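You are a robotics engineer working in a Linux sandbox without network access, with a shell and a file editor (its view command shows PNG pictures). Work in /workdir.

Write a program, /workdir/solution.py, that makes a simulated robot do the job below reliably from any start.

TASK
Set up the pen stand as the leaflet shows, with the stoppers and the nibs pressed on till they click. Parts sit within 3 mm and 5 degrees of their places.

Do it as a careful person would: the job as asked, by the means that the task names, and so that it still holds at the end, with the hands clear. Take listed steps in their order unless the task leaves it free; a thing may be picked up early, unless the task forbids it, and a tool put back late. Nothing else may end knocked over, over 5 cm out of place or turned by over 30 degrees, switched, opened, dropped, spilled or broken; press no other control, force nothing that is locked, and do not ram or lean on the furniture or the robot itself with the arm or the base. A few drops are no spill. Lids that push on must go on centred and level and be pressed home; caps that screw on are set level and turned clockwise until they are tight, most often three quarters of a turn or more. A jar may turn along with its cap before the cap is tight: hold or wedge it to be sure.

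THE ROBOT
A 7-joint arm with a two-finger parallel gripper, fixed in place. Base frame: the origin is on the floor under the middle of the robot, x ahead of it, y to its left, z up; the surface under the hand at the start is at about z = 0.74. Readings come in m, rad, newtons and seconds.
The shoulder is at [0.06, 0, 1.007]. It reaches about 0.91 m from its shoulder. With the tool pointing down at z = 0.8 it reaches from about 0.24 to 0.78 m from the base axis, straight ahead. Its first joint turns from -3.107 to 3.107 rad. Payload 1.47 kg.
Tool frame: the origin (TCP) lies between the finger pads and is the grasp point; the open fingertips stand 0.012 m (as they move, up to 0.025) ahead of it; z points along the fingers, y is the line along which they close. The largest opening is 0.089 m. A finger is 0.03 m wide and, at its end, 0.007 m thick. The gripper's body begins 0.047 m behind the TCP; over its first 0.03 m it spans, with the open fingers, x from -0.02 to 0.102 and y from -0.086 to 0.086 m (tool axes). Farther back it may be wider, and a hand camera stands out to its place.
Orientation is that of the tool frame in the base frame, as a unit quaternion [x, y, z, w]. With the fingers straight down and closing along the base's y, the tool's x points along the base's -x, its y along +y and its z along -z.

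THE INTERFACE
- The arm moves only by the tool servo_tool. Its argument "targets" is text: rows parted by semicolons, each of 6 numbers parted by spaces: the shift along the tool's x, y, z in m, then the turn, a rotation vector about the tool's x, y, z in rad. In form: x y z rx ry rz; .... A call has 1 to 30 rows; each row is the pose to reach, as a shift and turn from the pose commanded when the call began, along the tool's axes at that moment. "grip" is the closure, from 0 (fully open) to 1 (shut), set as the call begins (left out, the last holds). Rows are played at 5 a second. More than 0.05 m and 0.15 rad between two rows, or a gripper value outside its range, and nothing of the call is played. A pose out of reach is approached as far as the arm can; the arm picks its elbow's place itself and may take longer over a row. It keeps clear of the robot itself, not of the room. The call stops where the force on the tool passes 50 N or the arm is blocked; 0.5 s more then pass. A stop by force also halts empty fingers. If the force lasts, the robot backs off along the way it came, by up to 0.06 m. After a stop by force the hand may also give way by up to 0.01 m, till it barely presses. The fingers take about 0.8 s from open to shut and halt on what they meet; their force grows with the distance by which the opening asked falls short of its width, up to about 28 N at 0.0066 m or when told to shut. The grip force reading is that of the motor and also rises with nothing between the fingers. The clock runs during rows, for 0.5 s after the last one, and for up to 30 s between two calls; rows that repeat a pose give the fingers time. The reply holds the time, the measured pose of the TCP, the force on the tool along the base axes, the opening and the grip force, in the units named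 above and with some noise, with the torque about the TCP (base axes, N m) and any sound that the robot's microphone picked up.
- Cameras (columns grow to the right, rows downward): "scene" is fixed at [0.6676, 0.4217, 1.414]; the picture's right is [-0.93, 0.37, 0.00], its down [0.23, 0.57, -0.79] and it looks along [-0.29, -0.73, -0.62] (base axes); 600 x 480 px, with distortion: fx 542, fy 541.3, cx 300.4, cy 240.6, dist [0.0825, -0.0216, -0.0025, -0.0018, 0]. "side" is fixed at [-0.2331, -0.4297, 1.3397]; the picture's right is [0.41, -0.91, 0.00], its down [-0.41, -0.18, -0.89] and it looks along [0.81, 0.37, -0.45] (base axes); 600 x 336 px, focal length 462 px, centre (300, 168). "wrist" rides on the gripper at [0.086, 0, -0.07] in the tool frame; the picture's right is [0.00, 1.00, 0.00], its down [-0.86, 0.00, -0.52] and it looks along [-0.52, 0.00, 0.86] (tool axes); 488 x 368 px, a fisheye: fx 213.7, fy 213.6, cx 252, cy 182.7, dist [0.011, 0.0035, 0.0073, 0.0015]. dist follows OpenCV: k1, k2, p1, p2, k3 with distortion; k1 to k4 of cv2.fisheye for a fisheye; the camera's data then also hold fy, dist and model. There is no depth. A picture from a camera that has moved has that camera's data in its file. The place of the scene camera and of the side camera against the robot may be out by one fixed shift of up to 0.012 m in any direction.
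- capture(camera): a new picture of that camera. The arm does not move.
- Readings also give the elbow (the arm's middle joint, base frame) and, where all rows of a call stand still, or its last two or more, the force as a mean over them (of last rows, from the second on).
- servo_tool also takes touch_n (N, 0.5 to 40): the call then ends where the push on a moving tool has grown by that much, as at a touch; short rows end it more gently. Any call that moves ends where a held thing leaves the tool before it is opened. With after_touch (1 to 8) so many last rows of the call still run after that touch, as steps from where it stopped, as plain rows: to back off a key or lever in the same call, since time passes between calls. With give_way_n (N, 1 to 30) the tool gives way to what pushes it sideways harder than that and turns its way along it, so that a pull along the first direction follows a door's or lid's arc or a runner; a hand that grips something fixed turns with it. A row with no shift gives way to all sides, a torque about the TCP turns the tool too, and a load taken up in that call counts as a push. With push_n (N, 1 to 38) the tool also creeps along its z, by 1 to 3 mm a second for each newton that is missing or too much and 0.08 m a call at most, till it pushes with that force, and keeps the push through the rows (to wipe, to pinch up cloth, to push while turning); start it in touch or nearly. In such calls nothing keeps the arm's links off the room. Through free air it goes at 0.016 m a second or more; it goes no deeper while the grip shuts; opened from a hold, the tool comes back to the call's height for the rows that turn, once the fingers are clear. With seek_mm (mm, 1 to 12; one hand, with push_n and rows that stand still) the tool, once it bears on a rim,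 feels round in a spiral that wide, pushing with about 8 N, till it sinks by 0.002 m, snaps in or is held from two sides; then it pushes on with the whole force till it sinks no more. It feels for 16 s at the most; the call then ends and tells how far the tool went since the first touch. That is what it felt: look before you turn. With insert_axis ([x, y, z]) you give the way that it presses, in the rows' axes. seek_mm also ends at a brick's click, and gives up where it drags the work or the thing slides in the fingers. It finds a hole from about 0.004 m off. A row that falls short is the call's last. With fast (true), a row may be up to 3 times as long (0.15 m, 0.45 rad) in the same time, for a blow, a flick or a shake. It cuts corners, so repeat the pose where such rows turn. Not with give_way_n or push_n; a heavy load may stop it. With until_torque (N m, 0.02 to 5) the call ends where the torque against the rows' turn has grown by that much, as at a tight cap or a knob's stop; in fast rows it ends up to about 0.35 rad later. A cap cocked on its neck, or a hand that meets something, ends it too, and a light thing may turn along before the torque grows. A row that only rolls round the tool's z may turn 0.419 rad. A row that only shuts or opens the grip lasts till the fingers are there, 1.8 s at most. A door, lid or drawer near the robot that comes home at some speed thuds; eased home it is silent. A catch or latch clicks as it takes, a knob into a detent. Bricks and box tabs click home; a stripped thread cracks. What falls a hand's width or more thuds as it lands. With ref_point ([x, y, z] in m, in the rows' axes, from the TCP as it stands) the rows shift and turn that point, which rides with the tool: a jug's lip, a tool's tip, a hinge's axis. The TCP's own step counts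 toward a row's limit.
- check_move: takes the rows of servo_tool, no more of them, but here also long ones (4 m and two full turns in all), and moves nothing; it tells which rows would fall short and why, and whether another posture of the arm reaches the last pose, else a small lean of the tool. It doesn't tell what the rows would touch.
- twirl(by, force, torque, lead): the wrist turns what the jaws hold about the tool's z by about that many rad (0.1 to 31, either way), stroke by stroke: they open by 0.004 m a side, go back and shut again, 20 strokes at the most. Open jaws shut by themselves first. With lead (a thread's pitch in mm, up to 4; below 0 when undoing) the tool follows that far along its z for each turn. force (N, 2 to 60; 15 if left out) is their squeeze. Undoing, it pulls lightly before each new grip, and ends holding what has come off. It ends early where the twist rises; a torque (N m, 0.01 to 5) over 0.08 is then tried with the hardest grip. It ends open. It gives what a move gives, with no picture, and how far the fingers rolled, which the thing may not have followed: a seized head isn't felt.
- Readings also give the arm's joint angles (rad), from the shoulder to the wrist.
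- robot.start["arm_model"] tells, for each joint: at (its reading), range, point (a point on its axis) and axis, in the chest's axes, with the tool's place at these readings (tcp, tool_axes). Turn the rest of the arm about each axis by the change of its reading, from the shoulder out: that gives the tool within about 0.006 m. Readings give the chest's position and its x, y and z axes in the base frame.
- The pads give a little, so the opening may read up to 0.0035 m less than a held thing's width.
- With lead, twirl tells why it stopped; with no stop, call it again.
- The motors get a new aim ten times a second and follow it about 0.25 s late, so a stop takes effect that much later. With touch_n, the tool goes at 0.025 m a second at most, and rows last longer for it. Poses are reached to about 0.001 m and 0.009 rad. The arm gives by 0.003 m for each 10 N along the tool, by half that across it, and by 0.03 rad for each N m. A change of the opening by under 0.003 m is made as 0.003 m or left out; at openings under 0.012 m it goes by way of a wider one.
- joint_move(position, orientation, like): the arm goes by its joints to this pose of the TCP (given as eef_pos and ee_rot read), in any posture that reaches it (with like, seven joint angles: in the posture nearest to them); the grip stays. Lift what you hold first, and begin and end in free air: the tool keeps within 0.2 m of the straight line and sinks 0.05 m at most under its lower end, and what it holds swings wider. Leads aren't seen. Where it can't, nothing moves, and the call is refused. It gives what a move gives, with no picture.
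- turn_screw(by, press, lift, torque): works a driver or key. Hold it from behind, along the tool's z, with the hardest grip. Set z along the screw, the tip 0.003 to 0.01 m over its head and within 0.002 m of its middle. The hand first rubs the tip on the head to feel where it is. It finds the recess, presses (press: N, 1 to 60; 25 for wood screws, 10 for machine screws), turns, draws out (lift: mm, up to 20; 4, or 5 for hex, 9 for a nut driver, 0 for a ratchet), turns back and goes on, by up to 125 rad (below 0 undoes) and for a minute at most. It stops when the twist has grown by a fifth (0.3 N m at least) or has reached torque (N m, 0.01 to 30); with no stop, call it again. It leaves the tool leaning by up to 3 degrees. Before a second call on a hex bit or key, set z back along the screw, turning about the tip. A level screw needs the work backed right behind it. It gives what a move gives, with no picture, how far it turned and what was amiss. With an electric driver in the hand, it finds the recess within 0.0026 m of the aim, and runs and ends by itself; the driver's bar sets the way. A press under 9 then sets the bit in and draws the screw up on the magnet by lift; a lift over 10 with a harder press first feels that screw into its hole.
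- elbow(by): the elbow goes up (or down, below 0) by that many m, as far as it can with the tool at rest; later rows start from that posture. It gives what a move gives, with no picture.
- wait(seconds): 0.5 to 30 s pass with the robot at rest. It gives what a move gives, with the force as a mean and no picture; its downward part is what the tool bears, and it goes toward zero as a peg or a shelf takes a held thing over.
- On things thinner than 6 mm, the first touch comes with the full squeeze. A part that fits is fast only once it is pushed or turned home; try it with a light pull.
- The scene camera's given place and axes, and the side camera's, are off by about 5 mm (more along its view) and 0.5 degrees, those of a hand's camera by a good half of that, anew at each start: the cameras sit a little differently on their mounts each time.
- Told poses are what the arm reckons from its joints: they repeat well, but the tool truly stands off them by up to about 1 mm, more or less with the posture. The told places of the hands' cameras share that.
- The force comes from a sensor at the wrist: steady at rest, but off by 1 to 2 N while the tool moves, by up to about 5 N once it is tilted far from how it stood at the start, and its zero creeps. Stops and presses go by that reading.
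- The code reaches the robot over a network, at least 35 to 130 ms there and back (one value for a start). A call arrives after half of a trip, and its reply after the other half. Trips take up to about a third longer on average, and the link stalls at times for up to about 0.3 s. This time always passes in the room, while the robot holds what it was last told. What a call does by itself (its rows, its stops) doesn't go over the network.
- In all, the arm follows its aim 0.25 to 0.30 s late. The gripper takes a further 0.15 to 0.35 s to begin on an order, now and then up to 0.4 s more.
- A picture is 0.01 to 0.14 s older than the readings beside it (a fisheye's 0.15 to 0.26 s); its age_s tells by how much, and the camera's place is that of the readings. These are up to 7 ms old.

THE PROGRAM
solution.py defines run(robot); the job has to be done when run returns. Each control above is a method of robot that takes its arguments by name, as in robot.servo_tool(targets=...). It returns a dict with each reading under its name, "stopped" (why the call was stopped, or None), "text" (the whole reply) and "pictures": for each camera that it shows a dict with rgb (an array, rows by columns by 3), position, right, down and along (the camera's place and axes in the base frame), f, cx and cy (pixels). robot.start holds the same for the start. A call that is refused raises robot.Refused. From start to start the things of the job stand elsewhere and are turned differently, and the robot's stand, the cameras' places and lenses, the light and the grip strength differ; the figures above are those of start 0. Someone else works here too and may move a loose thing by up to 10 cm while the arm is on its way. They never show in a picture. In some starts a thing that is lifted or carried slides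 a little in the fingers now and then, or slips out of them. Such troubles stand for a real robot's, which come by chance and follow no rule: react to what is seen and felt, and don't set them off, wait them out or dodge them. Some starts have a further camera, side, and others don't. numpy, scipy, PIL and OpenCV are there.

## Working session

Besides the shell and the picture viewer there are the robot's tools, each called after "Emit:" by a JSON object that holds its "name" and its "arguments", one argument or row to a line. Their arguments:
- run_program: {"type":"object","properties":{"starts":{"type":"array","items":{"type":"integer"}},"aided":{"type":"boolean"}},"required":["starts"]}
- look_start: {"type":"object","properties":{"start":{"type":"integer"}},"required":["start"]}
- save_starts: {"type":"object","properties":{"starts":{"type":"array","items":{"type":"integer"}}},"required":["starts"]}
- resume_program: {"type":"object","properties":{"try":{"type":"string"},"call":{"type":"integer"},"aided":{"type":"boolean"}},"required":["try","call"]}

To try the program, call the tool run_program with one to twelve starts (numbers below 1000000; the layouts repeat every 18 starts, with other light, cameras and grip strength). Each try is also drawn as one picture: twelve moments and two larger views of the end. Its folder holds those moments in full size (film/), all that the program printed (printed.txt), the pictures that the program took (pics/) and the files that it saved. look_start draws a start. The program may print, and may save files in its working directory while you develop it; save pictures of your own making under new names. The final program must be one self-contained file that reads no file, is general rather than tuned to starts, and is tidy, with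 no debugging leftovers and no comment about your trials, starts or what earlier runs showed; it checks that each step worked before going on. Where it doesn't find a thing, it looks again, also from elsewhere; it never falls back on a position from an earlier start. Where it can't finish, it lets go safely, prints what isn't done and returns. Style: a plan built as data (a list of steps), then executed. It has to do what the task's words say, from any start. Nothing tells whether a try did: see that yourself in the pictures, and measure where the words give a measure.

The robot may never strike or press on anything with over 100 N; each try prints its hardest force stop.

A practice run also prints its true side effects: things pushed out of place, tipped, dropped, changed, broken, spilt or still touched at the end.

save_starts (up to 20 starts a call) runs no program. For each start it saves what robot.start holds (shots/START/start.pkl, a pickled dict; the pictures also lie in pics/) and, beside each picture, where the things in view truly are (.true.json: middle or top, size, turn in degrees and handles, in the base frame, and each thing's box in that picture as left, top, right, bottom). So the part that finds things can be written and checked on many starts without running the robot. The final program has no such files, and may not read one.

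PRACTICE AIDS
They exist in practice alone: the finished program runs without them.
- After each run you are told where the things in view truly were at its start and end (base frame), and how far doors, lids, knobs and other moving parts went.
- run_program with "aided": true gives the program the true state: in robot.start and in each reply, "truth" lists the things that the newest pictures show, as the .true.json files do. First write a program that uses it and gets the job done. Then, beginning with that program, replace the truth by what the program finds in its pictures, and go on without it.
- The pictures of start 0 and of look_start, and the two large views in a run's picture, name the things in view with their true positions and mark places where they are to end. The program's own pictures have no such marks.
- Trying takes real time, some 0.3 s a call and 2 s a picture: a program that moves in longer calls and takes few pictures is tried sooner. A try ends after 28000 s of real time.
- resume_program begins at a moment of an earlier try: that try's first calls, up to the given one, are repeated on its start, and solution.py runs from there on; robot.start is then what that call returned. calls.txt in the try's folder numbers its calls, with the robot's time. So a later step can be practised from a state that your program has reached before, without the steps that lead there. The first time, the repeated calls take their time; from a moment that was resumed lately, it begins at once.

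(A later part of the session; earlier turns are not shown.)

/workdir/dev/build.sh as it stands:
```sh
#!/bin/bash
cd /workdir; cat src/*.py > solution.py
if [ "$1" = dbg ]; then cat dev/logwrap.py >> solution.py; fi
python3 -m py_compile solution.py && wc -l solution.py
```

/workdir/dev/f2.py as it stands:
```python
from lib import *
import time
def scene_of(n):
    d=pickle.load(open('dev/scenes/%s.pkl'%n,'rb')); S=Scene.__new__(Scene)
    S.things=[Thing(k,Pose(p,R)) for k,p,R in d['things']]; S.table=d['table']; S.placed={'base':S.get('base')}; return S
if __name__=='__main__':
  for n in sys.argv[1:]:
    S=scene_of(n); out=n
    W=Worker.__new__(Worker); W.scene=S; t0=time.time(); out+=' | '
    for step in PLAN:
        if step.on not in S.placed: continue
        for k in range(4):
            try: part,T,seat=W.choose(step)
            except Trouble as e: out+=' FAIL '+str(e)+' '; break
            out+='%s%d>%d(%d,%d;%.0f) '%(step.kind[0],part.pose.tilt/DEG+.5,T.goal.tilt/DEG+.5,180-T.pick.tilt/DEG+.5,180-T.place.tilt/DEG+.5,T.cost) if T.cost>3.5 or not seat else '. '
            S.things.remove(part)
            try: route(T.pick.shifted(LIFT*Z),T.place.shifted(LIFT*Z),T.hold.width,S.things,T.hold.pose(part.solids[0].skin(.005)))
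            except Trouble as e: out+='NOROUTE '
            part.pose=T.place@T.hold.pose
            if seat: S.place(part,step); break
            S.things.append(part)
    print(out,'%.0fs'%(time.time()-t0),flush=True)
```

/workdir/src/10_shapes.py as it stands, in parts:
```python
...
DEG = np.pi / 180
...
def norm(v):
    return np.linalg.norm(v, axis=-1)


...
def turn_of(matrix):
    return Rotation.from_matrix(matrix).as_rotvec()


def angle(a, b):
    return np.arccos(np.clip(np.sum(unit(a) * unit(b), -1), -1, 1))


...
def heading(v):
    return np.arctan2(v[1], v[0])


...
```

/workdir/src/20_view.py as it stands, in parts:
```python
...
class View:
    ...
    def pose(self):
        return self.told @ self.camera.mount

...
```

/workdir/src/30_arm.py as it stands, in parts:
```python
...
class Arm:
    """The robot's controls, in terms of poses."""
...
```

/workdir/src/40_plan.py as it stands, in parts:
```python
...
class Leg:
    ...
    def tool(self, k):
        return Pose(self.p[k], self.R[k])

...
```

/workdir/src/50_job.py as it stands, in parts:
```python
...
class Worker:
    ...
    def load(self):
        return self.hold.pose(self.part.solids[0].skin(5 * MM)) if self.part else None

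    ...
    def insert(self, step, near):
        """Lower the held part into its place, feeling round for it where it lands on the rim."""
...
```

```bash
cd /workdir; export OMP_NUM_THREADS=1
(timeout 570 python3 dev/f2.py 1 2 4 6 7 > /tmp/a.txt 2>&1 &
timeout 570 python3 dev/f2.py 5 8 16 17 > /tmp/b.txt 2>&1; wait); cat /tmp/a.txt /tmp/b.txt; python3 - <<'E'
import sys; sys.path.insert(0,'dev')
from f2 import *
for n in (1,2,4,7,16,17,10,14):
    S=scene_of(n); print(n,[(t.kind[0],*np.round(t.middle,3).tolist(),int(t.pose.tilt/DEG),int(heading(t.pose.axis)/DEG)) for t in S.things if t.kind in('inkwell','stopper')])
E
```

```text
1 | . . .  FAIL no stopper can be reached . . . .  43s
2 | .  FAIL no inkwell can be reached . . . n0>0(12,12;4) .  33s
4 | . i76>76(8,8;2) i76>0(28,48;7) . . . . . . .  40s
6 | . i81>0(39,42;8) . . s64>0(23,54;18) . . . . .  39s
7 |  FAIL no inkwell can be reached  FAIL no inkwell can be reached . . n0>0(12,12;4) .  29s
5 | . . . . . . . .  41s
8 | . . . s115>51(37,27;9) s51>0(9,42;5) . . . . .  44s
16 | .  FAIL no inkwell is in sight . . . . .  35s
17 | .  FAIL no inkwell is in sight . . . n0>0(18,18;5) .  26s
1 [('i', 0.659, 0.279, 0.766, 0, -19), ('i', 0.737, 0.303, 0.766, 0, -46), ('s', 0.513, 0.153, 0.764, 0, 20), ('s', 0.45, 0.336, 0.751, 111, -138)]
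2 [('i', 0.642, 0.461, 0.766, 0, -76), ('i', 0.773, 0.44, 0.761, 89, -8), ('s', 0.531, 0.333, 0.764, 0, 109), ('s', 0.475, 0.278, 0.764, 0, 118)]
4 [('i', 0.497, 0.255, 0.766, 0, -63), ('i', 0.774, 0.048, 0.761, 76, -3), ('s', 0.528, 0.135, 0.764, 0, -15), ('s', 0.594, 0.28, 0.764, 0, -105)]
7 [('i', 0.749, 0.485, 0.761, 87, 22), ('i', 0.761, 0.308, 0.762, 88, 3), ('s', 0.521, 0.314, 0.764, 0, 85), ('s', 0.608, 0.504, 0.764, 0, -129)]
16 [('i', 0.626, 0.321, 0.766, 0, 176), ('s', 0.514, 0.12, 0.764, 0, 156), ('s', 0.485, -0.037, 0.756, 51, -136)]
17 [('i', 0.689, 0.391, 0.766, 0, 80), ('s', 0.567, 0.298, 0.764, 0, 174), ('s', 0.707, 0.178, 0.764, 0, -81)]
10 [('i', 0.487, 0.369, 0.766, 0, 179), ('i', 0.678, 0.357, 0.761, 76, -1), ('s', 0.644, 0.251, 0.764, 0, -57), ('s', 0.427, 0.24, 0.764, 0, -22)]
14 [('i', 0.725, 0.257, 0.761, 76, -1), ('i', 0.39, 0.159, 0.761, 76, 178), ('s', 0.494, 0.106, 0.764, 0, 66), ('s', 0.497, 0.314, 0.764, 0, -135)]
```

```bash
cd /workdir; df -h . | tail -1; du -sh runs; ls runs/014_start27/pics | head -8; cat runs/014_start27/pics/002_wrist.json 2>/dev/null | head -c 900; echo; cat dev/e5.py; python3 - <<'E'
import pickle
L=pickle.load(open('runs/014_start27/log.pkl','rb')); print(L[0].keys()); print(L[1]['truth'][:3])
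s=pickle.load(open('shots/0/start.pkl','rb')); print(s.keys()); print(s['arm_model'])
E
```

```text
/dev/vda        252G  1.9G   80G   3% /
323M	runs
000_scene.json
000_scene.png
000_side.json
000_side.png
000_wrist.json
000_wrist.png
002_wrist.json
002_wrist.png
{"position": [0.3818, 0.1098, 1.1214], "right": [0.1128, 0.9933, 0.0241], "down": [0.7333, -0.0996, 0.6726], "along": [0.6705, -0.0583, -0.7397], "f": 213.7, "cx": 252.0, "cy": 182.7, "fy": 213.6, "dist": [0.011, 0.0035, 0.0073, 0.0015], "model": "fisheye", "age_s": 0.192}
def run(robot):
    try: run2(robot)
    finally: _pk.dump(LOG,open('log.pkl','wb'))
def run2(robot):
    A=Arm(robot); _wrap(A)
    def down(p,roll,z=-Z): return Pose(p,tool_axes(np.array(p,float),unit(z),np.array(roll)))
    def look(tag): TAG[0]=tag; return A.look()
    A.follow(sweep(A.tool,down([0.48,0.1,1.07],-2.75,[.2,0,-1]))); look('first'); T=truth_things(LOG[-1]['truth'])
    c=[t for t in T if t.kind=='board'][0].pose.p
    for roll in (-2.4,-0.8,0.8,2.4):
        A.follow(sweep(A.tool,down([c[0]-0.01,c[1],0.965],roll))); look('cal')
        if A.stopped: print(A.stopped)
dict_keys(['position', 'right', 'down', 'along', 'f', 'cx', 'cy', 'fy', 'dist', 'model', 'age_s', 'rgb', 'p', 'R', 'gap', 'truth', 'cam', 'tag'])
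[{'name': 'slate stand base', 'centre': [0.652, 0.112, 0.779], 'size': [0.17, 0.11, 0.058], 'yaw': -179.0, 'tilt': 0, 'foot_top_z': [0.75, 0.808]}, {'name': 'china inkwell', 'centre': [0.446, 0.227, 0.76], 'size': [0.042, 0.042, 0.033], 'yaw': 105.0, 'tilt': 78, 'foot_top_z': [0.727, 0.792]}, {'name': 'black pen holder', 'centre': [0.653, 0.002, 0.82], 'size': [0.012, 0.012, 0.129], 'yaw': 92.0, 'tilt': 0, 'foot_top_z': [0.756, 0.885]}]
dict_keys(['stopped', 'text', 'time', 'eef_pos', 'ee_rot', 'ft_force', 'wrist_torque', 'finger_gap', 'gripper_force', 'joint angles', 'elbow', 'chest position', 'chest axes', 'pictures', 'arm_model'])
{'at': [-1.21562, -0.18989, -0.01553, 1.89735, -0.00262, 1.43414, 1.91148], 'range': [[-3.05433, 3.05433], [-2.02458, 2.05949], [-3.05433, 3.05433], [-0.05236, 3.15905], [-3.05433, 3.05433], [-1.65806, 3.10669], [-3.05433, 3.05433]], 'point': [[0.06, 0.0, 0.0], [0.06, 0.0, 0.0], [0.0408, 0.0519, 0.2877], [0.0579, 0.0032, 0.2976], [0.1745, -0.3266, 0.3278], [0.1745, -0.3266, 0.3278], [0.1999, -0.3983, 0.2308]], 'axis': [[0.0, 0.0, 1.0], [0.9376, 0.3478, 0.0], [-0.0657, 0.177, 0.982], [0.9428, 0.3334, 0.0029], [0.3307, -0.9339, -0.1361], [0.9427, 0.3338, 0.0003], [0.0003, 0.0, -1.0]], 'slides': [False, False, False, False, False, False, False], 'tcp': [0.1999, -0.3983, 0.081], 'tool_axes': [[-1.0, 0.0003, -0.0003], [0.0003, 1.0, 0.0], [0.0003, 0.0, -1.0]]}
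```

```bash
cd /workdir; cat > dev/logwrap.py <<'E'


# ---- development logging (not part of the final program)
import pickle as _pk, time as _time, traceback as _tb
_LOG = []
_TR = open('trace.txt', 'w')
_ST = dict(n=0, depth=0, truth=None, tag='', t0=_time.time())
_KINDS = {'slate stand base': 'base', 'brown desk board': 'board', 'nib block': 'block', 'china inkwell': 'inkwell',
          'brass stopper': 'stopper', 'black pen holder': 'black holder', 'red pen holder': 'red holder', 'gilt nib': 'nib'}
def _log(*a): print(' ' * _ST['depth'] + ' '.join(map(str, a)), file=_TR, flush=True)
def _v(p, k=1000, d=1): return '(' + ' '.join('%.*f' % (d, x * k) for x in p) + ')'
def _th(t):
    s = '%s@%s t%.1f h%.0f' % (t.kind, _v(t.middle), t.pose.tilt / DEG, heading(t.pose.R[:, 0] if t.standing else t.pose.axis) / DEG)
    tr = [u for u in _ST['truth'] or [] if _KINDS.get(u['name']) == t.kind]
    if tr and t.kind not in ('base', 'board'):
        u = min(tr, key=lambda u: norm(u['centre'] - t.middle))
        s += ' [err%s t%s y%.0f]' % (_v(t.middle - u['centre']), u['tilt'], u['yaw'])
    return s
class _Robot:
    def __init__(s, r): s._r, s.start, s.Refused = r, r.start, r.Refused
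    def __getattr__(s, name):
        def call(**kw):
            _ST['n'] += 1
            o = getattr(s._r, name)(**kw)
            if name == 'capture':
                _ST['truth'] = o.get('truth')
                d = {k: v for k, v in o['pictures'][kw['camera']].items() if k != 'rgb'}
                a = _ST['arm']
                d.update(p=a.tool.p, R=a.tool.R, gap=a.gap, truth=o.get('truth'), cam=kw['camera'], tag=_ST['tag'], n=_ST['n'])
                _LOG.append(d); _log('#%d capture' % _ST['n'])
            elif 'eef_pos' in o:
                R = Rotation.from_quat(o['ee_rot']).as_matrix()
                snd = [l for l in o['text'].splitlines() if l.startswith('heard')]
                _log('#%d t%.0f r%d %s %s lean%.0f j%s F%s gap%.1f gf%.0f %s %s' % (
                    _ST['n'], o['time'], kw.get('targets', '').count(';') + 1, ' '.join('%s=%.3g' % e for e in kw.items() if isinstance(e[1], (int, float))),
                    _v(o['eef_pos']), angle(R[:, 2], -Z) / DEG, _v(np.array(o['joint angles'])[[2, 4, 5, 6]], 1, 1), _v(o['ft_force'], 1), o['finger_gap'] * 1000, o['gripper_force'],
                    (o['stopped'] or '')[:70], snd or ''))
            else:
                _log('#%d %s %s' % (_ST['n'], name, o['text'][:300]))
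            return o
        return call
def _show(x):
    if isinstance(x, Thing): return _th(x)
    if isinstance(x, Pose): return _v(x.p) + 't%.0f' % (x.tilt / DEG)
    if isinstance(x, Step): return x.name
    if isinstance(x, Transfer): return 'T(cost %.1f pick %s place %s goal %s w%.1f)' % (x.cost, _show(x.pick), _show(x.place), _show(x.goal), x.hold.width * 1000)
    if isinstance(x, (float, np.floating)): return '%.3f' % x
    if isinstance(x, (bool, np.bool_, str, int)): return str(x)
    if isinstance(x, tuple): return ' '.join(_show(e) for e in x)
    return ''
def _trace(name):
    f = getattr(Worker, name)
    def g(self, *a, **kw):
        _log('>', name, _show(a), 'cpu%.0f' % (_time.time() - _ST['t0'])); _ST['depth'] += 1; old = _ST['tag']; _ST['tag'] = name
        try:
            r = f(self, *a, **kw)
            if _show(r): _log('=', _show(r))
            if name == 'survey':
                _log('mount', _v(self.arm.camera.mount.p), _v(turn_of(self.arm.camera.mount.R), 1 / DEG, 2), 'placed', list(self.scene.placed), 'complete', self.scene.complete)
                for t in self.scene.things: _log(_th(t))
            if name in ('inspect_hold', 'take'): _log('hold', _v(self.hold.pose.p), _v(self.hold.pose.axis, 1, 3), _th(self.part))
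            return r
        except Trouble as e:
            _log('! ', e); raise
        finally:
            _ST['depth'] -= 1; _ST['tag'] = old
    setattr(Worker, name, g)
for _n in vars(Worker).copy():
    if not _n.startswith('_') and _n not in ('obstacles', 'load', 'check_grip', 'follow', 'move', 'settle', 'travel', 'rise', 'look_from', 'aim', 'done', 'work'):
        _trace(_n)
_confirm, _refit, _check = confirm, refit, colour_check
def refit(thing, views, *a, **kw):
    before = thing.pose
    r = _refit(thing, views, *a, **kw)
    _ST['edges'] = r
    if len(views) == 1: _log('refit %.2f moved%s' % (r, _v(thing.pose.p - before.p)), _th(thing))
    return r
def colour_check(thing, views, *a):
    r = _check(thing, views, *a)
    if len(views) == 1 and (r[0] < 0.6 or _ST['tag'] != 'check_surroundings') and r[2]: _log('colour', thing.kind, '%.2f %.2f %d' % r)
    return r
def confirm(part, views, *a):
    r = _confirm(part, views, *a)
    _log('confirm %.2f' % r, '' if len(views) == 1 else 'e%.2f ' % _ST['edges'] + _th(part))
    return r
_run, _init = run, Arm.__init__
def _arm_init(self, robot):
    _ST['arm'] = self; _init(self, robot)
Arm.__init__ = _arm_init
def run(robot):
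    try:
        _run(_Robot(robot))
    except Exception:
        _log(_tb.format_exc()); raise
    finally:
        a = _ST['arm']
        _pk.dump(dict(log=_LOG, mount=(a.camera.mount.p, a.camera.mount.R), tint=a.camera.tint), open('shots.pkl', 'wb'))
        _log('end cpu%.0f calls %d' % (_time.time() - _ST['t0'], _ST['n']))
E
dev/build.sh dbg
```

```text
1623 solution.py
```

Emit:
{"name": "run_program", "arguments": {
  "starts": [3],
  "aided": true
}}

```text
start 3: the program ran to its end; ended at 977 s after 520 calls; force stops 0; side effects: none; picture: runs/015_start3/film.png
truly, at the start (base frame, m): slate stand base middle [0.535, 0.233, 0.779], turned 7.0 degrees; china inkwell middle [0.382, 0.254, 0.766], turned -73.0 degrees; black pen holder middle [0.55, 0.141, 0.82], turned 100.0 degrees; china inkwell middle [0.483, 0.408, 0.766], turned -45.0 degrees; red pen holder middle [0.599, 0.15, 0.82], turned 100.0 degrees; brass stopper middle [0.395, 0.186, 0.764], turned -90.0 degrees; gilt nib middle [0.452, 0.124, 0.799], turned -80.0 degrees; brass stopper middle [0.426, 0.328, 0.764], turned -28.0 degrees; gilt nib middle [0.501, 0.133, 0.799], turned -80.0 degrees; brown desk board middle [0.496, 0.279, 0.745], turned -80.0 degrees; nib block middle [0.525, 0.137, 0.768], turned -80.0 degrees
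truly, at the end (base frame, m): slate stand base middle [0.533, 0.231, 0.779], turned 7.0 degrees; china inkwell middle [0.505, 0.212, 0.776], turned -87.0 degrees; black pen holder middle [0.548, 0.139, 0.82], turned 99.0 degrees; china inkwell middle [0.564, 0.218, 0.776], turned -68.0 degrees; red pen holder middle [0.598, 0.148, 0.82], turned 99.0 degrees; brass stopper middle [0.564, 0.218, 0.8], turned -84.0 degrees; gilt nib middle [0.45, 0.123, 0.799], turned -81.0 degrees; brass stopper middle [0.425, 0.327, 0.764], turned -29.0 degrees; gilt nib middle [0.499, 0.131, 0.799], turned -81.0 degrees; brown desk board middle [0.495, 0.278, 0.745], turned -81.0 degrees; nib block middle [0.524, 0.135, 0.768], turned -81.0 degrees; blue painting shirt middle [0.544, 0.801, 0.77], its own corners (two of the hem, then the upper outer ends) [[0.622, 0.78, 0.742], [0.556, 0.829, 0.744], [0.556, 0.886, 0.741], [0.599, 0.711, 0.741]], the middle of its top edge [0.446, 0.825, 0.749], 18% lying open
Looking again: the left inkwell is not where it was
Looking again: the left inkwell is not where it was
Looking again: the left inkwell is not where it was
Looking again: the left inkwell is not where it was
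Looking again: the left inkwell is not where it was
Looking again: the left inkwell is not where it was
Looking again: the left inkwell is not where it was
Looking again: the left inkwell is not where it was
Looking again: the left inkwell is not where it was
Looking again: the black holder is not where it was
Looking again: no inkwell can be reached
Looking again: the right stopper is not seen in its place
Looking again: the inkwell is not where it was
Looking again: no inkwell is in sight
Not done: right inkwell, left stopper, right stopper, black holder, red holder, left nib, right nib
```

```bash
cd /workdir; head -190 runs/015_start3/trace.txt | cut -c1-200; tail -1 runs/015_start3/trace.txt
```

```text
> survey  cpu0
 #1 t3 r13  (450.1 99.5 1069.8) lean0 j(-0.3 -0.1 1.4 -2.6) F(-0.1 0.0 0.0) gap88.8 gf0  
 #2 capture
 #3 t4 r1 grip=0 (450.0 99.7 1069.7) lean0 j(-0.3 -0.1 1.4 -2.6) F(0.0 -0.1 -0.2) gap88.8 gf0  
 #4 t7 r10  (489.7 215.3 965.7) lean0 j(-0.2 0.0 1.1 -2.4) F(0.1 0.0 0.1) gap88.8 gf0  
 #5 capture
 #6 t11 r17  (491.2 334.8 965.9) lean0 j(-0.2 0.1 1.2 -0.8) F(0.1 -0.1 -0.1) gap88.8 gf0  
 #7 capture
 #8 t15 r17  (489.3 215.0 965.8) lean0 j(-0.4 0.0 1.1 0.8) F(0.1 0.0 -0.1) gap88.8 gf0  
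 #9 capture
 #10 t19 r17  (489.6 335.2 966.4) lean0 j(-0.4 0.1 1.2 2.3) F(0.0 -0.2 -0.2) gap88.8 gf0  
 #11 capture
 confirm 0.00 e0.37 inkwell@(507.4 210.8 776.2) t0.0 h7 [err(125.4 -43.2 10.2) t0 y-73]
 confirm 0.00 e0.38 inkwell@(567.5 222.5 776.1) t0.1 h7 [err(185.5 -31.5 10.1) t0 y-73]
 confirm 0.00 e0.31 black holder@(465.8 252.2 838.1) t0.3 h7 [err(-84.2 111.2 18.1) t0 y100]
 confirm 0.00 e0.23 red holder@(592.9 268.8 838.1) t0.5 h7 [err(-6.1 118.8 18.1) t0 y100]
 confirm 0.26 e0.49 nib@(598.8 150.9 799.0) t0.0 h100 [err(97.8 17.9 -0.0) t0 y-80]
 confirm 0.38 e0.53 nib@(549.7 141.6 799.0) t0.0 h100 [err(48.7 8.6 -0.0) t0 y-80]
 confirm 0.00 e0.22 black holder@(502.2 132.2 820.5) t0.0 h100 [err(-47.8 -8.8 0.5) t0 y100]
 confirm 0.00 e0.19 red holder@(451.9 125.9 820.5) t0.0 h100 [err(-147.1 -24.1 0.5) t0 y100]
 confirm 0.62 e0.79 nib@(451.2 124.4 799.0) t0.0 h-80 [err(-0.8 0.4 0.0) t0 y-80]
 confirm 0.64 e0.80 nib@(500.6 132.5 799.0) t0.0 h-81 [err(-0.4 -0.5 0.0) t0 y-80]
 confirm 0.69 e0.87 black holder@(549.8 141.1 820.5) t0.0 h-80 [err(-0.2 0.1 0.5) t0 y100]
 confirm 0.79 e0.89 red holder@(599.1 149.5 820.5) t0.0 h-80 [err(0.1 -0.5 0.5) t0 y100]
 confirm 0.76 e0.86 inkwell@(482.3 407.7 766.5) t0.0 h0 [err(-0.7 -0.3 0.5) t0 y-45]
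 confirm 0.74 e0.84 inkwell@(381.7 253.4 766.4) t0.0 h0 [err(-0.3 -0.6 0.4) t0 y-73]
 confirm 0.82 e0.86 stopper@(425.8 328.2 763.9) t0.0 h0 [err(-0.2 0.2 -0.1) t0 y-28]
 confirm 0.82 e0.85 stopper@(395.2 186.0 763.9) t0.0 h-0 [err(0.2 -0.0 -0.1) t0 y-90]
 mount (3.3 2.7 -1.2) (-0.17 -0.12 0.07) placed ['base'] complete True
 board@(496.0 279.1 745.0) t0.0 h100
 base@(534.3 232.5 752.6) t0.1 h7
 block@(525.0 136.9 765.0) t0.0 h100 [err(0.0 -0.1 -3.0) t0 y-80]
 leaflet@(804.1 191.1 871.8) t0.0 h-93
 nib@(451.2 124.4 799.0) t0.0 h-80 [err(-0.8 0.4 0.0) t0 y-80]
 nib@(500.6 132.5 799.0) t0.0 h-81 [err(-0.4 -0.5 0.0) t0 y-80]
 black holder@(549.8 141.1 820.5) t0.0 h-80 [err(-0.2 0.1 0.5) t0 y100]
 red holder@(599.1 149.5 820.5) t0.0 h-80 [err(0.1 -0.5 0.5) t0 y100]
 inkwell@(482.3 407.7 766.5) t0.0 h0 [err(-0.7 -0.3 0.5) t0 y-45]
 inkwell@(381.7 253.4 766.4) t0.0 h0 [err(-0.3 -0.6 0.4) t0 y-73]
 stopper@(425.8 328.2 763.9) t0.0 h0 [err(-0.2 0.2 -0.1) t0 y-28]
 stopper@(395.2 186.0 763.9) t0.0 h-0 [err(0.2 -0.0 -0.1) t0 y-90]
> advance left inkwell cpu24
 > choose left inkwell cpu24
  = inkwell@(381.7 253.4 766.4) t0.0 h0 [err(-0.3 -0.6 0.4) t0 y-73] T(cost 1.0 pick (381.7 253.4 790.8)t180 place (506.6 212.9 800.5)t180 goal (506.6 212.9 759.6)t0 w41.6) True
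 > take inkwell@(381.7 253.4 766.4) t0.0 h0 [err(-0.3 -0.6 0.4) t0 y-73] T(cost 1.0 pick (381.7 253.4 790.8)t180 place (506.6 212.9 800.5)t180 goal (506.6 212.9 759.6)t0 w41.6) cpu26
  #12 t35 r1 grip=0.397 (489.6 335.2 966.3) lean0 j(-0.4 0.1 1.2 2.3) F(0.2 -0.4 0.1) gap54.0 gf0  
  #13 t42 r30  (382.4 253.5 835.1) lean0 j(-0.4 0.0 0.7 -0.0) F(0.1 -0.6 0.0) gap54.0 gf0  
  #14 capture
  refit 0.82 moved(0.2 0.2 0.0) inkwell@(382.0 253.6 766.4) t0.0 h-0 [err(-0.0 -0.4 0.4) t0 y-73]
  colour inkwell 0.88 0.81 2761
  confirm 0.72 
  > check_surroundings  cpu35
  #15 t43 r3  (382.5 253.5 816.2) lean0 j(-0.3 0.0 0.6 -0.1) F(0.0 0.0 0.4) gap54.0 gf0  
  #16 t44 r2  (381.4 253.8 816.2) lean0 j(-0.3 0.0 0.6 -0.1) F(0.4 -0.3 -0.2) gap54.0 gf0  
  #17 t45 r2  (382.1 253.0 815.2) lean0 j(-0.3 0.0 0.6 -0.1) F(0.5 -0.1 -0.3) gap54.0 gf0  
  #18 t47 r6 touch_n=4 (381.8 253.6 791.0) lean0 j(-0.3 0.1 0.6 -0.1) F(0.2 0.0 0.1) gap54.0 gf0  
  #19 t49 r1 grip=1 (381.8 253.4 790.9) lean0 j(-0.3 0.1 0.6 -0.1) F(0.2 -0.3 -0.1) gap41.6 gf28  
  #20 t51 r6  (381.4 253.1 836.4) lean0 j(-0.3 0.0 0.7 -0.0) F(0.2 -0.4 -0.3) gap41.6 gf28  
  > inspect_hold  cpu40
   #21 capture
   refit 0.76 moved(0.1 0.0 0.4) inkwell@(381.7 253.2 812.3) t0.2 h-0 [err(-0.3 0.2 0.3) t0 y-73]
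   hold (0.5 0.0 40.6) (-0.003 0.000 -1.000) inkwell@(381.7 253.2 812.3) t0.2 h-0 [err(-0.3 0.2 0.3) t0 y-73]
  hold (0.5 0.0 40.6) (-0.003 0.000 -1.000) inkwell@(381.7 253.2 812.3) t0.2 h-0 [err(-0.3 0.2 0.3) t0 y-73]
> advance left inkwell cpu41
 > seat_held left inkwell (506.2 212.8 800.2)t180 cpu41
  > insert left inkwell (506.2 212.8 800.2)t180 cpu41
   #22 t55 r12  (506.8 213.7 844.9) lean0 j(-0.5 0.2 0.8 -0.1) F(0.0 -0.1 -0.5) gap41.6 gf28  
   > inspect_hold  cpu44
    #23 capture
    refit 0.75 moved(0.1 0.0 0.1) inkwell@(507.2 213.8 821.0) t0.7 h-13 [err(0.2 -0.2 1.0) t0 y-86]
    hold (0.6 0.1 40.4) (-0.012 0.000 -1.000) inkwell@(507.2 213.8 821.0) t0.7 h-13 [err(0.2 -0.2 1.0) t0 y-86]
   > inspect_carrier left inkwell  cpu45
    refit 0.70 moved(-0.2 -0.1 0.0) base@(534.1 232.5 752.6) t0.1 h7
   > check_surroundings  cpu45
   #24 t57 r6 touch_n=5 (505.6 212.7 820.2) lean1 j(-0.4 0.2 0.8 -0.2) F(0.4 -0.2 -0.2) gap41.6 gf28  
   > inspect_hold  cpu46
    #25 capture
    refit 0.79 moved(0.3 0.1 0.1) inkwell@(506.0 212.8 796.3) t0.2 h-13 [err(0.0 -0.2 0.3) t0 y-86]
    hold (0.9 0.1 40.4) (-0.011 0.001 -1.000) inkwell@(506.0 212.8 796.3) t0.2 h-13 [err(0.0 -0.2 0.3) t0 y-86]
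   > inspect_carrier left inkwell  cpu47
    refit 0.66 moved(0.3 0.4 0.0) base@(534.5 232.8 752.6) t0.1 h7
   #26 t58 r2  (506.2 213.6 818.4) lean1 j(-0.4 0.2 0.8 -0.2) F(0.1 -0.5 -0.4) gap41.6 gf27  
   #27 t60 r10 touch_n=5 (506.3 213.6 800.9) lean0 j(-0.4 0.2 0.7 -0.2) F(0.0 -0.3 0.5) gap41.6 gf28 stopped in row 8: the force on the tool changed by as much as was aske 
  > release  cpu49
   #28 t61 r1 grip=0.397 (506.2 213.6 800.9) lean0 j(-0.4 0.2 0.7 -0.2) F(0.3 -0.3 0.2) gap53.7 gf0  
   #29 t63 r6  (507.0 213.0 846.2) lean0 j(-0.5 0.2 0.8 -0.2) F(0.4 -0.1 -0.2) gap53.7 gf0  
   = inkwell@(506.9 213.6 777.0) t0.3 h-13 [err(0.9 0.6 -19.0) t0 y-86]
  > check_seated left inkwell inkwell@(506.9 213.6 777.0) t0.3 h-13 [err(0.9 0.6 -19.0) t0 y-86] cpu51
   #30 capture
   refit 0.78 moved(-0.2 0.2 0.1) inkwell@(506.4 213.5 776.2) t0.1 h-13 [err(0.4 0.5 0.2) t0 y-86]
   colour inkwell 0.84 0.19 2506
   confirm 0.35 
> advance right inkwell cpu52
 > choose right inkwell cpu52
  = inkwell@(482.3 407.7 766.5) t0.0 h0 [err(-0.7 -0.3 0.5) t0 y-45] T(cost 1.0 pick (482.3 407.7 790.9)t180 place (566.2 220.6 800.5)t180 goal (566.2 220.6 759.6)t0 w41.6) True
 > take inkwell@(482.3 407.7 766.5) t0.0 h0 [err(-0.7 -0.3 0.5) t0 y-45] T(cost 1.0 pick (482.3 407.7 790.9)t180 place (566.2 220.6 800.5)t180 goal (566.2 220.6 759.6)t0 w41.6) cpu53
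  #31 t66 r1 grip=0.397 (507.0 213.1 846.1) lean0 j(-0.5 0.2 0.8 -0.2) F(0.4 -0.4 0.2) gap53.7 gf0  
  #32 t69 r10  (481.5 408.2 836.2) lean0 j(-0.3 0.2 0.9 -0.1) F(0.2 -0.1 -0.2) gap53.7 gf0  
  #33 capture
  refit 0.83 moved(0.2 0.1 0.0) inkwell@(482.5 407.8 766.5) t0.0 h0 [err(-0.5 -0.2 0.5) t0 y-45]
  colour inkwell 0.87 0.86 2758
  confirm 0.72 
  > check_surroundings  cpu56
   colour red holder 0.54 0.45 286
  #34 t70 r3  (482.8 406.7 815.2) lean0 j(-0.3 0.2 0.9 -0.1) F(0.2 -0.2 0.2) gap53.7 gf0  
  #35 t71 r2  (482.6 408.2 816.3) lean0 j(-0.3 0.2 0.9 -0.1) F(0.3 -0.3 0.2) gap53.7 gf0  
  #36 t73 r7 touch_n=4 (482.3 408.0 790.3) lean0 j(-0.2 0.2 0.8 -0.1) F(0.4 0.1 0.0) gap53.7 gf0  
  #37 t75 r1 grip=1 (482.1 407.9 790.8) lean0 j(-0.2 0.2 0.8 -0.1) F(0.3 -0.5 0.2) gap42.1 gf27  
  #38 t77 r6  (482.1 407.7 835.7) lean0 j(-0.3 0.2 0.9 -0.1) F(0.6 -0.4 -0.4) gap42.1 gf27  
  > inspect_hold  cpu61
   #39 capture
   refit 0.84 moved(0.5 0.5 0.2) inkwell@(482.7 408.3 811.6) t0.0 h-0 [err(-0.3 0.3 0.6) t0 y-45]
   hold (1.0 0.0 40.6) (-0.004 0.000 -1.000) inkwell@(482.7 408.3 811.6) t0.0 h-0 [err(-0.3 0.3 0.6) t0 y-45]
  hold (1.0 0.0 40.6) (-0.004 0.000 -1.000) inkwell@(482.7 408.3 811.6) t0.0 h-0 [err(-0.3 0.3 0.6) t0 y-45]
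> advance right inkwell cpu62
 > seat_held right inkwell (565.3 220.5 800.2)t180 cpu62
  > insert right inkwell (565.3 220.5 800.2)t180 cpu62
   #40 t80 r10  (565.3 220.5 844.9) lean0 j(-0.5 0.3 0.9 0.0) F(0.4 0.1 -0.5) gap42.1 gf27  
   > inspect_hold  cpu64
    #41 capture
    refit 0.73 moved(0.2 -0.1 -0.0) inkwell@(566.3 220.5 820.8) t0.3 h-33 [err(0.3 -0.5 0.8) t0 y-78]
    hold (1.2 0.2 40.6) (-0.010 0.000 -1.000) inkwell@(566.3 220.5 820.8) t0.3 h-33 [err(0.3 -0.5 0.8) t0 y-78]
   > inspect_carrier right inkwell  cpu65
    refit 0.79 moved(-0.5 0.5 0.0) base@(534.0 233.3 752.6) t0.1 h8
   > check_surroundings  cpu65
   #42 t82 r6 touch_n=5 (565.3 221.3 820.9) lean1 j(-0.5 0.3 0.8 0.0) F(0.5 -0.2 -0.3) gap42.1 gf28  
   > inspect_hold  cpu66
    #43 capture
    refit 0.79 moved(-0.1 0.2 0.1) inkwell@(565.9 221.6 796.8) t0.3 h-33 [err(-0.1 -0.4 -0.2) t0 y-78]
    hold (1.2 -0.1 40.6) (-0.014 -0.001 -1.000) inkwell@(565.9 221.6 796.8) t0.3 h-33 [err(-0.1 -0.4 -0.2) t0 y-78]
   > inspect_carrier right inkwell  cpu67
    refit 0.61 moved(0.1 -0.3 0.0) base@(534.0 232.9 752.6) t0.1 h8
   #44 t84 r2  (565.3 221.2 818.2) lean1 j(-0.5 0.3 0.9 0.0) F(0.3 -0.3 0.1) gap42.1 gf27  
   #45 t86 r9 touch_n=5 (565.8 220.4 800.8) lean1 j(-0.4 0.3 0.8 -0.0) F(0.5 0.2 0.5) gap42.1 gf28 stopped in row 8: the force on the tool changed by as much as was aske 
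  > release  cpu70
   #46 t87 r1 grip=0.397 (564.6 221.0 800.8) lean1 j(-0.4 0.3 0.8 -0.0) F(1.0 -0.5 0.1) gap54.0 gf0  
   #47 t89 r6  (564.6 220.9 846.0) lean1 j(-0.5 0.3 0.9 0.0) F(0.3 -0.1 0.1) gap54.0 gf0  
   = inkwell@(566.4 220.5 776.7) t0.2 h-33 [err(0.4 -1.5 -20.3) t0 y-78]
  > check_seated right inkwell inkwell@(566.4 220.5 776.7) t0.2 h-33 [err(0.4 -1.5 -20.3) t0 y-78] cpu72
   #48 capture
   refit 0.82 moved(-0.3 -0.8 0.1) inkwell@(565.6 220.3 776.2) t0.1 h-33 [err(-0.4 0.3 0.2) t0 y-78]
   colour inkwell 0.78 0.24 2536
   confirm 0.44 
> advance left stopper cpu73
 > choose left stopper cpu73
  = stopper@(395.2 186.0 763.9) t0.0 h-0 [err(0.2 -0.0 -0.1) t0 y-90] T(cost 0.0 pick (395.2 186.0 788.2)t180 place (506.4 213.5 824.0)t180 goal (506.4 213.5 785.7)t0 w14.8) True
 > take stopper@(395.2 186.0 763.9) t0.0 h-0 [err(0.2 -0.0 -0.1) t0 y-90] T(cost 0.0 pick (395.2 186.0 788.2)t180 place (506.4 213.5 824.0)t180 goal (506.4 213.5 785.7)t0 w14.8) cpu73
  #49 t91 r1 grip=0.699 (564.7 220.8 845.9) lean1 j(-0.5 0.3 0.9 0.0) F(0.3 0.0 0.0) gap26.7 gf0  
  #50 t94 r12  (395.9 185.7 833.0) lean0 j(-0.4 -0.0 0.7 0.0) F(0.2 0.1 0.3) gap26.7 gf0  
  #51 capture
  refit 0.86 moved(0.2 -0.1 0.0) stopper@(395.4 185.9 764.0) t0.0 h-0 [err(0.4 -0.1 -0.0) t0 y-90]
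  colour stopper 0.99 0.91 1045
  confirm 0.85 
  > check_surroundings  cpu76
  #52 t95 r3  (395.4 186.1 813.0) lean0 j(-0.4 0.0 0.6 -0.0) F(0.3 -0.2 0.3) gap26.7 gf0  
  #53 t97 r6 touch_n=4 (395.5 185.5 787.9) lean0 j(-0.4 0.1 0.5 -0.0) F(0.3 0.2 0.1) gap26.7 gf0  
  #54 t99 r1 grip=1 (395.3 185.6 788.0) lean0 j(-0.4 0.1 0.5 -0.0) F(0.3 -0.2 0.3) gap14.9 gf28  
  #55 t100 r6  (395.5 185.6 833.0) lean0 j(-0.4 -0.0 0.7 0.0) F(0.2 -0.2 -0.1) gap14.9 gf28  
  > inspect_hold  cpu79
   #56 capture
   refit 0.79 moved(-0.5 -0.3 -0.3) stopper@(395.3 185.4 808.6) t0.2 h-0 [err(-0.7 -0.6 -0.4) t0 y-90]
   hold (-0.4 0.0 38.4) (0.004 0.000 -1.000) stopper@(395.3 185.4 808.6) t0.2 h-0 [err(-0.7 -0.6 -0.4) t0 y-90]
  hold (-0.4 0.0 38.4) (0.004 0.000 -1.000) stopper@(395.3 185.4 808.6) t0.2 h-0 [err(-0.7 -0.6 -0.4) t0 y-90]
> advance left stopper cpu79
 > seat_held left stopper (506.6 213.7 824.1)t180 cpu79
  > insert left stopper (506.6 213.7 824.1)t180 cpu79
   #57 t103 r9  (506.3 215.0 869.1) lean0 j(-0.5 0.1 0.9 -0.1) F(0.3 -0.1 -0.5) gap14.9 gf28  
   > inspect_hold  cpu81
    #58 capture
    refit 0.79 moved(-0.4 -0.2 -0.1) stopper@(505.8 214.6 844.6) t0.6 h-2 [err(-1.2 -0.4 -0.4) t0 y-92]
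    hold (-0.9 0.0 38.5) (0.012 0.000 -1.000) stopper@(505.8 214.6 844.6) t0.6 h-2 [err(-1.2 -0.4 -0.4) t0 y-92]
   > inspect_carrier left stopper  cpu81
    refit 0.85 moved(-0.3 -0.0 0.0) inkwell@(506.1 213.4 776.2) t0.1 h-13 [err(0.1 0.4 0.2) t0 y-86]
    colour inkwell 0.85 0.27 1876
    confirm 0.56 
   > check_surroundings  cpu82
   #59 t106 r8 touch_n=5 (506.4 213.5 838.4) lean0 j(-0.5 0.2 0.8 -0.2) F(0.3 0.0 -0.1) gap14.9 gf28  
   > inspect_hold  cpu83
    #60 capture
    refit 0.82 moved(0.3 0.1 0.2) stopper@(506.3 213.3 814.1) t0.2 h-3 [err(-0.7 -0.7 0.1) t0 y-93]
    hold (-0.6 0.1 38.3) (0.011 0.000 -1.000) stopper@(506.3 213.3 814.1) t0.2 h-3 [err(-0.7 -0.7 0.1) t0 y-93]
   > inspect_carrier left stopper  cpu84
    refit 0.78 moved(0.1 -0.2 0.0) inkwell@(506.2 213.3 776.2) t0.0 h-13 [err(0.2 0.3 0.2) t0 y-86]
    colour inkwell 0.81 0.13 1388
    confirm 0.23 
    !  the left inkwell is not where it was
   !  the left inkwell is not where it was
  !  the left inkwell is not where it was
 !  the left inkwell is not where it was
> recover  cpu84
end cpu798 calls 520
```

View /workdir/runs/015_start3/film.png

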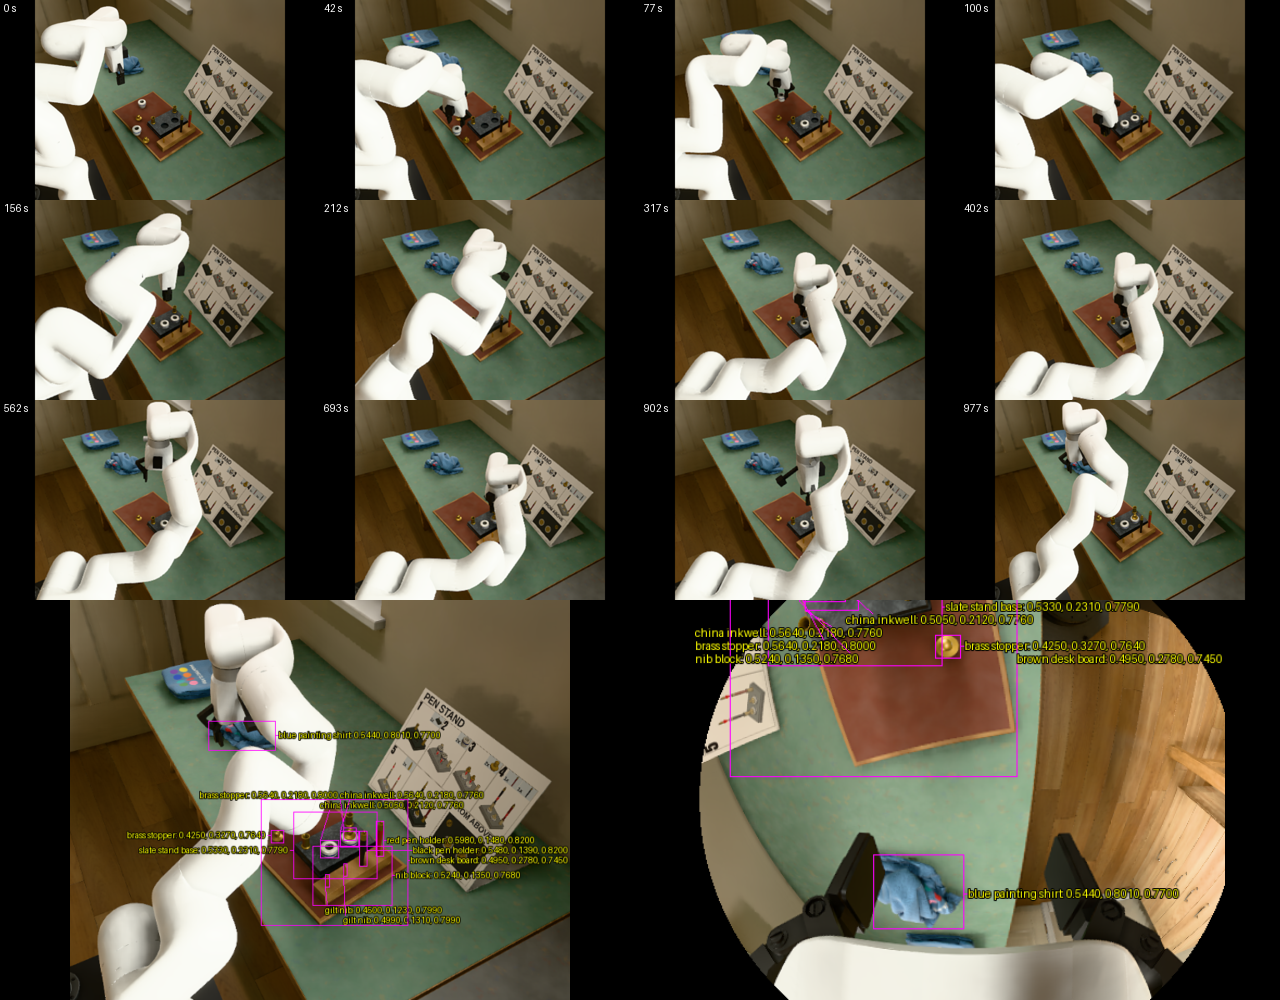

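```bash
cd /workdir; f=runs/015_start3/trace.txt; grep -E '^ *#[0-9]+ t' $f | awk 'NR%14==0' | cut -c1-130; grep -nE 'confirm .* e' $f | sed -n '17,40p' | cut -c1-140; grep -n '^ *! ' $f | awk -F: '{print $1, $2}' | awk '!s[$0]++' | tail -22
```

```text
  #20 t51 r6  (381.4 253.1 836.4) lean0 j(-0.3 0.0 0.7 -0.0) F(0.2 -0.4 -0.3) gap41.6 gf28  
   #40 t80 r10  (565.3 220.5 844.9) lean0 j(-0.5 0.3 0.9 0.0) F(0.4 0.1 -0.5) gap42.1 gf27  
 #61 t108 r6  (506.7 212.9 883.6) lean0 j(-0.5 0.1 0.9 -0.1) F(0.4 -0.3 -0.5) gap14.9 gf28  
 #85 t169 r17  (494.5 217.4 965.1) lean0 j(-2.1 -0.1 1.1 0.9) F(0.4 0.3 -0.5) gap14.9 gf28  
 #110 t241 r30  (454.2 108.6 1069.9) lean0 j(-0.9 -1.0 2.0 -1.6) F(0.6 0.0 -0.3) gap14.9 gf28  
 #135 t302 r17  (493.3 337.8 964.8) lean0 j(-1.7 -0.8 1.4 2.9) F(0.7 -0.2 -0.5) gap14.9 gf28  
 #159 t372 r4  (450.1 100.1 1069.5) lean0 j(-0.7 -1.2 2.4 -1.6) F(0.8 0.0 -0.4) gap14.9 gf28  
   #185 t444 r29  (506.3 214.0 869.0) lean1 j(-1.3 -1.4 1.7 0.8) F(0.7 -0.2 -0.5) gap14.9 gf28  
   #208 t494 r2  (566.4 221.2 825.0) lean1 j(-1.5 -1.5 1.7 0.8) F(-1.5 -1.9 8.2) gap14.9 gf28  
 #224 t512 r6  (550.1 141.5 973.6) lean0 j(-1.2 -1.3 1.9 0.8) F(0.8 -0.2 -0.4) gap23.2 gf0  
 #246 t579 r17  (495.2 216.9 965.1) lean0 j(-1.0 -1.4 2.1 1.7) F(1.3 -0.3 -0.3) gap88.8 gf0  
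  #263 t612 r2  (566.2 220.6 821.8) lean0 j(-1.5 -1.5 1.7 0.8) F(2.6 0.5 21.3) gap14.9 gf28  
  #278 t627 r1 grip=0.699 (564.8 218.9 865.5) lean1 j(-1.4 -1.4 1.7 0.8) F(1.2 -0.2 -0.3) gap26.5 gf0  
  #293 t644 r2  (566.0 220.2 821.7) lean0 j(-1.5 -1.5 1.7 0.8) F(-0.2 0.3 25.9) gap14.9 gf28  
  #309 t661 r3  (566.0 219.3 848.9) lean0 j(-1.4 -1.4 1.7 0.8) F(1.1 -0.3 -0.2) gap26.5 gf0  
  #323 t676 r2  (565.2 219.5 821.8) lean0 j(-1.5 -1.5 1.7 0.8) F(1.7 -1.0 25.5) gap14.9 gf28  
  #339 t693 r2  (565.7 219.3 848.9) lean0 j(-1.4 -1.4 1.7 0.8) F(1.0 -0.1 -0.2) gap26.5 gf0  
  #353 t708 r2  (565.5 219.5 821.6) lean0 j(-1.5 -1.5 1.7 0.8) F(0.7 0.5 28.7) gap14.9 gf27  
  #369 t724 r2  (564.8 219.4 848.9) lean0 j(-1.4 -1.4 1.7 0.8) F(1.1 0.1 -0.4) gap26.5 gf0  
  #383 t739 r2  (564.4 218.7 821.6) lean0 j(-1.5 -1.5 1.6 0.8) F(1.3 1.0 28.2) gap14.9 gf28  
  #399 t758 r1 grip=1 (564.1 218.7 824.3) lean0 j(-1.5 -1.5 1.6 0.8) F(0.9 0.2 -0.1) gap14.9 gf28  
  #413 t772 r2  (564.1 218.7 821.4) lean0 j(-1.5 -1.5 1.6 0.8) F(3.0 2.7 26.6) gap14.3 gf28  
  #429 t790 r1 grip=1 (563.3 218.7 824.2) lean0 j(-1.5 -1.5 1.6 0.8) F(0.9 -0.4 -0.4) gap14.3 gf28  
  #443 t804 r2  (563.1 218.5 821.7) lean0 j(-1.5 -1.5 1.6 0.8) F(3.5 2.4 17.3) gap14.3 gf28  
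  #459 t822 r2  (563.9 218.9 823.8) lean0 j(-1.5 -1.5 1.6 0.8) F(-1.1 -2.1 7.7) gap14.3 gf28  
  #473 t836 r2  (562.9 217.9 822.2) lean0 j(-1.5 -1.5 1.6 0.8) F(6.0 4.8 3.6) gap14.3 gf28  
 #494 t892 r6  (731.8 4.5 867.0) lean25 j(-1.3 -1.3 1.7 1.0) F(1.4 -0.2 -0.7) gap54.0 gf0  
 #517 t975 r6  (403.2 443.5 987.8) lean0 j(-1.7 -0.8 1.5 3.1) F(1.2 -0.2 -1.3) gap88.8 gf0  
204: confirm 0.67 e0.74 inkwell@(506.1 213.3 776.4) t0.0 h7 [err(0.1 0.3 0.4) t0 y-86]
205: confirm 0.73 e0.81 inkwell@(565.3 220.6 776.3) t0.0 h7 [err(-0.7 0.6 0.3) t0 y-78]
206: confirm 0.00 e0.41 stopper@(509.1 218.3 799.9) t0.1 h7 [err(83.1 -109.7 35.9) t0 y-28]
207: confirm 0.00 e0.37 stopper@(569.3 223.9 799.8) t0.0 h7 [err(143.3 -104.1 35.8) t0 y-28]
208: confirm 0.00 e0.30 black holder@(466.9 254.4 838.3) t0.2 h7 [err(-83.1 113.4 18.3) t0 y100]
209: confirm 0.00 e0.28 red holder@(591.7 268.4 838.3) t0.5 h7 [err(-7.3 118.4 18.3) t0 y100]
210: confirm 0.34 e0.65 nib@(599.1 151.6 799.0) t0.0 h100 [err(98.1 18.6 0.0) t0 y-80]
211: confirm 0.46 e0.61 nib@(549.2 142.3 799.0) t0.0 h100 [err(48.2 9.3 0.0) t0 y-80]
212: confirm 0.00 e0.20 black holder@(501.4 133.5 820.5) t0.0 h100 [err(-48.6 -7.5 0.5) t0 y100]
213: confirm 0.00 e0.17 red holder@(451.4 126.2 820.5) t0.0 h100 [err(-147.6 -23.8 0.5) t0 y100]
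214: confirm 0.63 e0.79 nib@(451.0 125.0 799.0) t0.0 h-80 [err(-1.0 1.0 0.0) t0 y-80]
215: confirm 0.69 e0.84 nib@(500.4 133.1 799.0) t0.0 h-80 [err(-0.6 0.1 0.0) t0 y-80]
216: confirm 0.59 e0.88 black holder@(549.9 141.4 820.4) t0.0 h-80 [err(-0.1 0.4 0.4) t0 y100]
217: confirm 0.78 e0.92 red holder@(599.0 149.9 820.5) t0.0 h-80 [err(-0.0 -0.1 0.5) t0 y100]
218: confirm 0.84 e0.88 stopper@(425.7 328.4 764.0) t0.0 h-0 [err(-0.3 0.4 -0.0) t0 y-28]
271: confirm 0.68 e0.75 inkwell@(506.0 213.3 776.3) t0.0 h7 [err(0.0 0.3 0.3) t0 y-86]
272: confirm 0.73 e0.81 inkwell@(565.1 220.5 776.1) t0.0 h7 [err(-0.9 0.5 0.1) t0 y-78]
273: confirm 0.00 e0.42 stopper@(502.2 217.8 799.7) t0.0 h7 [err(76.2 -110.2 35.7) t0 y-28]
274: confirm 0.00 e0.38 stopper@(568.8 223.6 799.6) t0.0 h7 [err(142.8 -104.4 35.6) t0 y-28]
275: confirm 0.00 e0.27 black holder@(466.9 254.3 838.2) t0.2 h7 [err(-83.1 113.3 18.2) t0 y100]
276: confirm 0.00 e0.23 red holder@(594.0 270.4 838.2) t0.5 h7 [err(-5.0 120.4 18.2) t0 y100]
277: confirm 0.31 e0.62 nib@(598.9 151.4 799.0) t0.0 h100 [err(97.9 18.4 0.0) t0 y-80]
278: confirm 0.38 e0.54 nib@(549.3 141.9 799.0) t0.0 h100 [err(48.3 8.9 -0.0) t0 y-80]
279: confirm 0.00 e0.22 black holder@(501.2 133.0 820.5) t0.0 h100 [err(-48.8 -8.0 0.5) t0 y100]
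588     !  the left inkwell is not where it was
589    !  the left inkwell is not where it was
590   !  the left inkwell is not where it was
591  !  the left inkwell is not where it was
655     !  the left inkwell is not where it was
656    !  the left inkwell is not where it was
657   !  the left inkwell is not where it was
658  !  the left inkwell is not where it was
722     !  the left inkwell is not where it was
723    !  the left inkwell is not where it was
724   !  the left inkwell is not where it was
725  !  the left inkwell is not where it was
822   !  the black holder is not where it was
823  !  the black holder is not where it was
874   !  no inkwell can be reached
875  !  no inkwell can be reached
1259   !  the right stopper is not seen in its place
1260  !  the right stopper is not seen in its place
1319   !  the inkwell is not where it was
1320  !  the inkwell is not where it was
1400   !  no inkwell is in sight
1401  !  no inkwell is in sight
```

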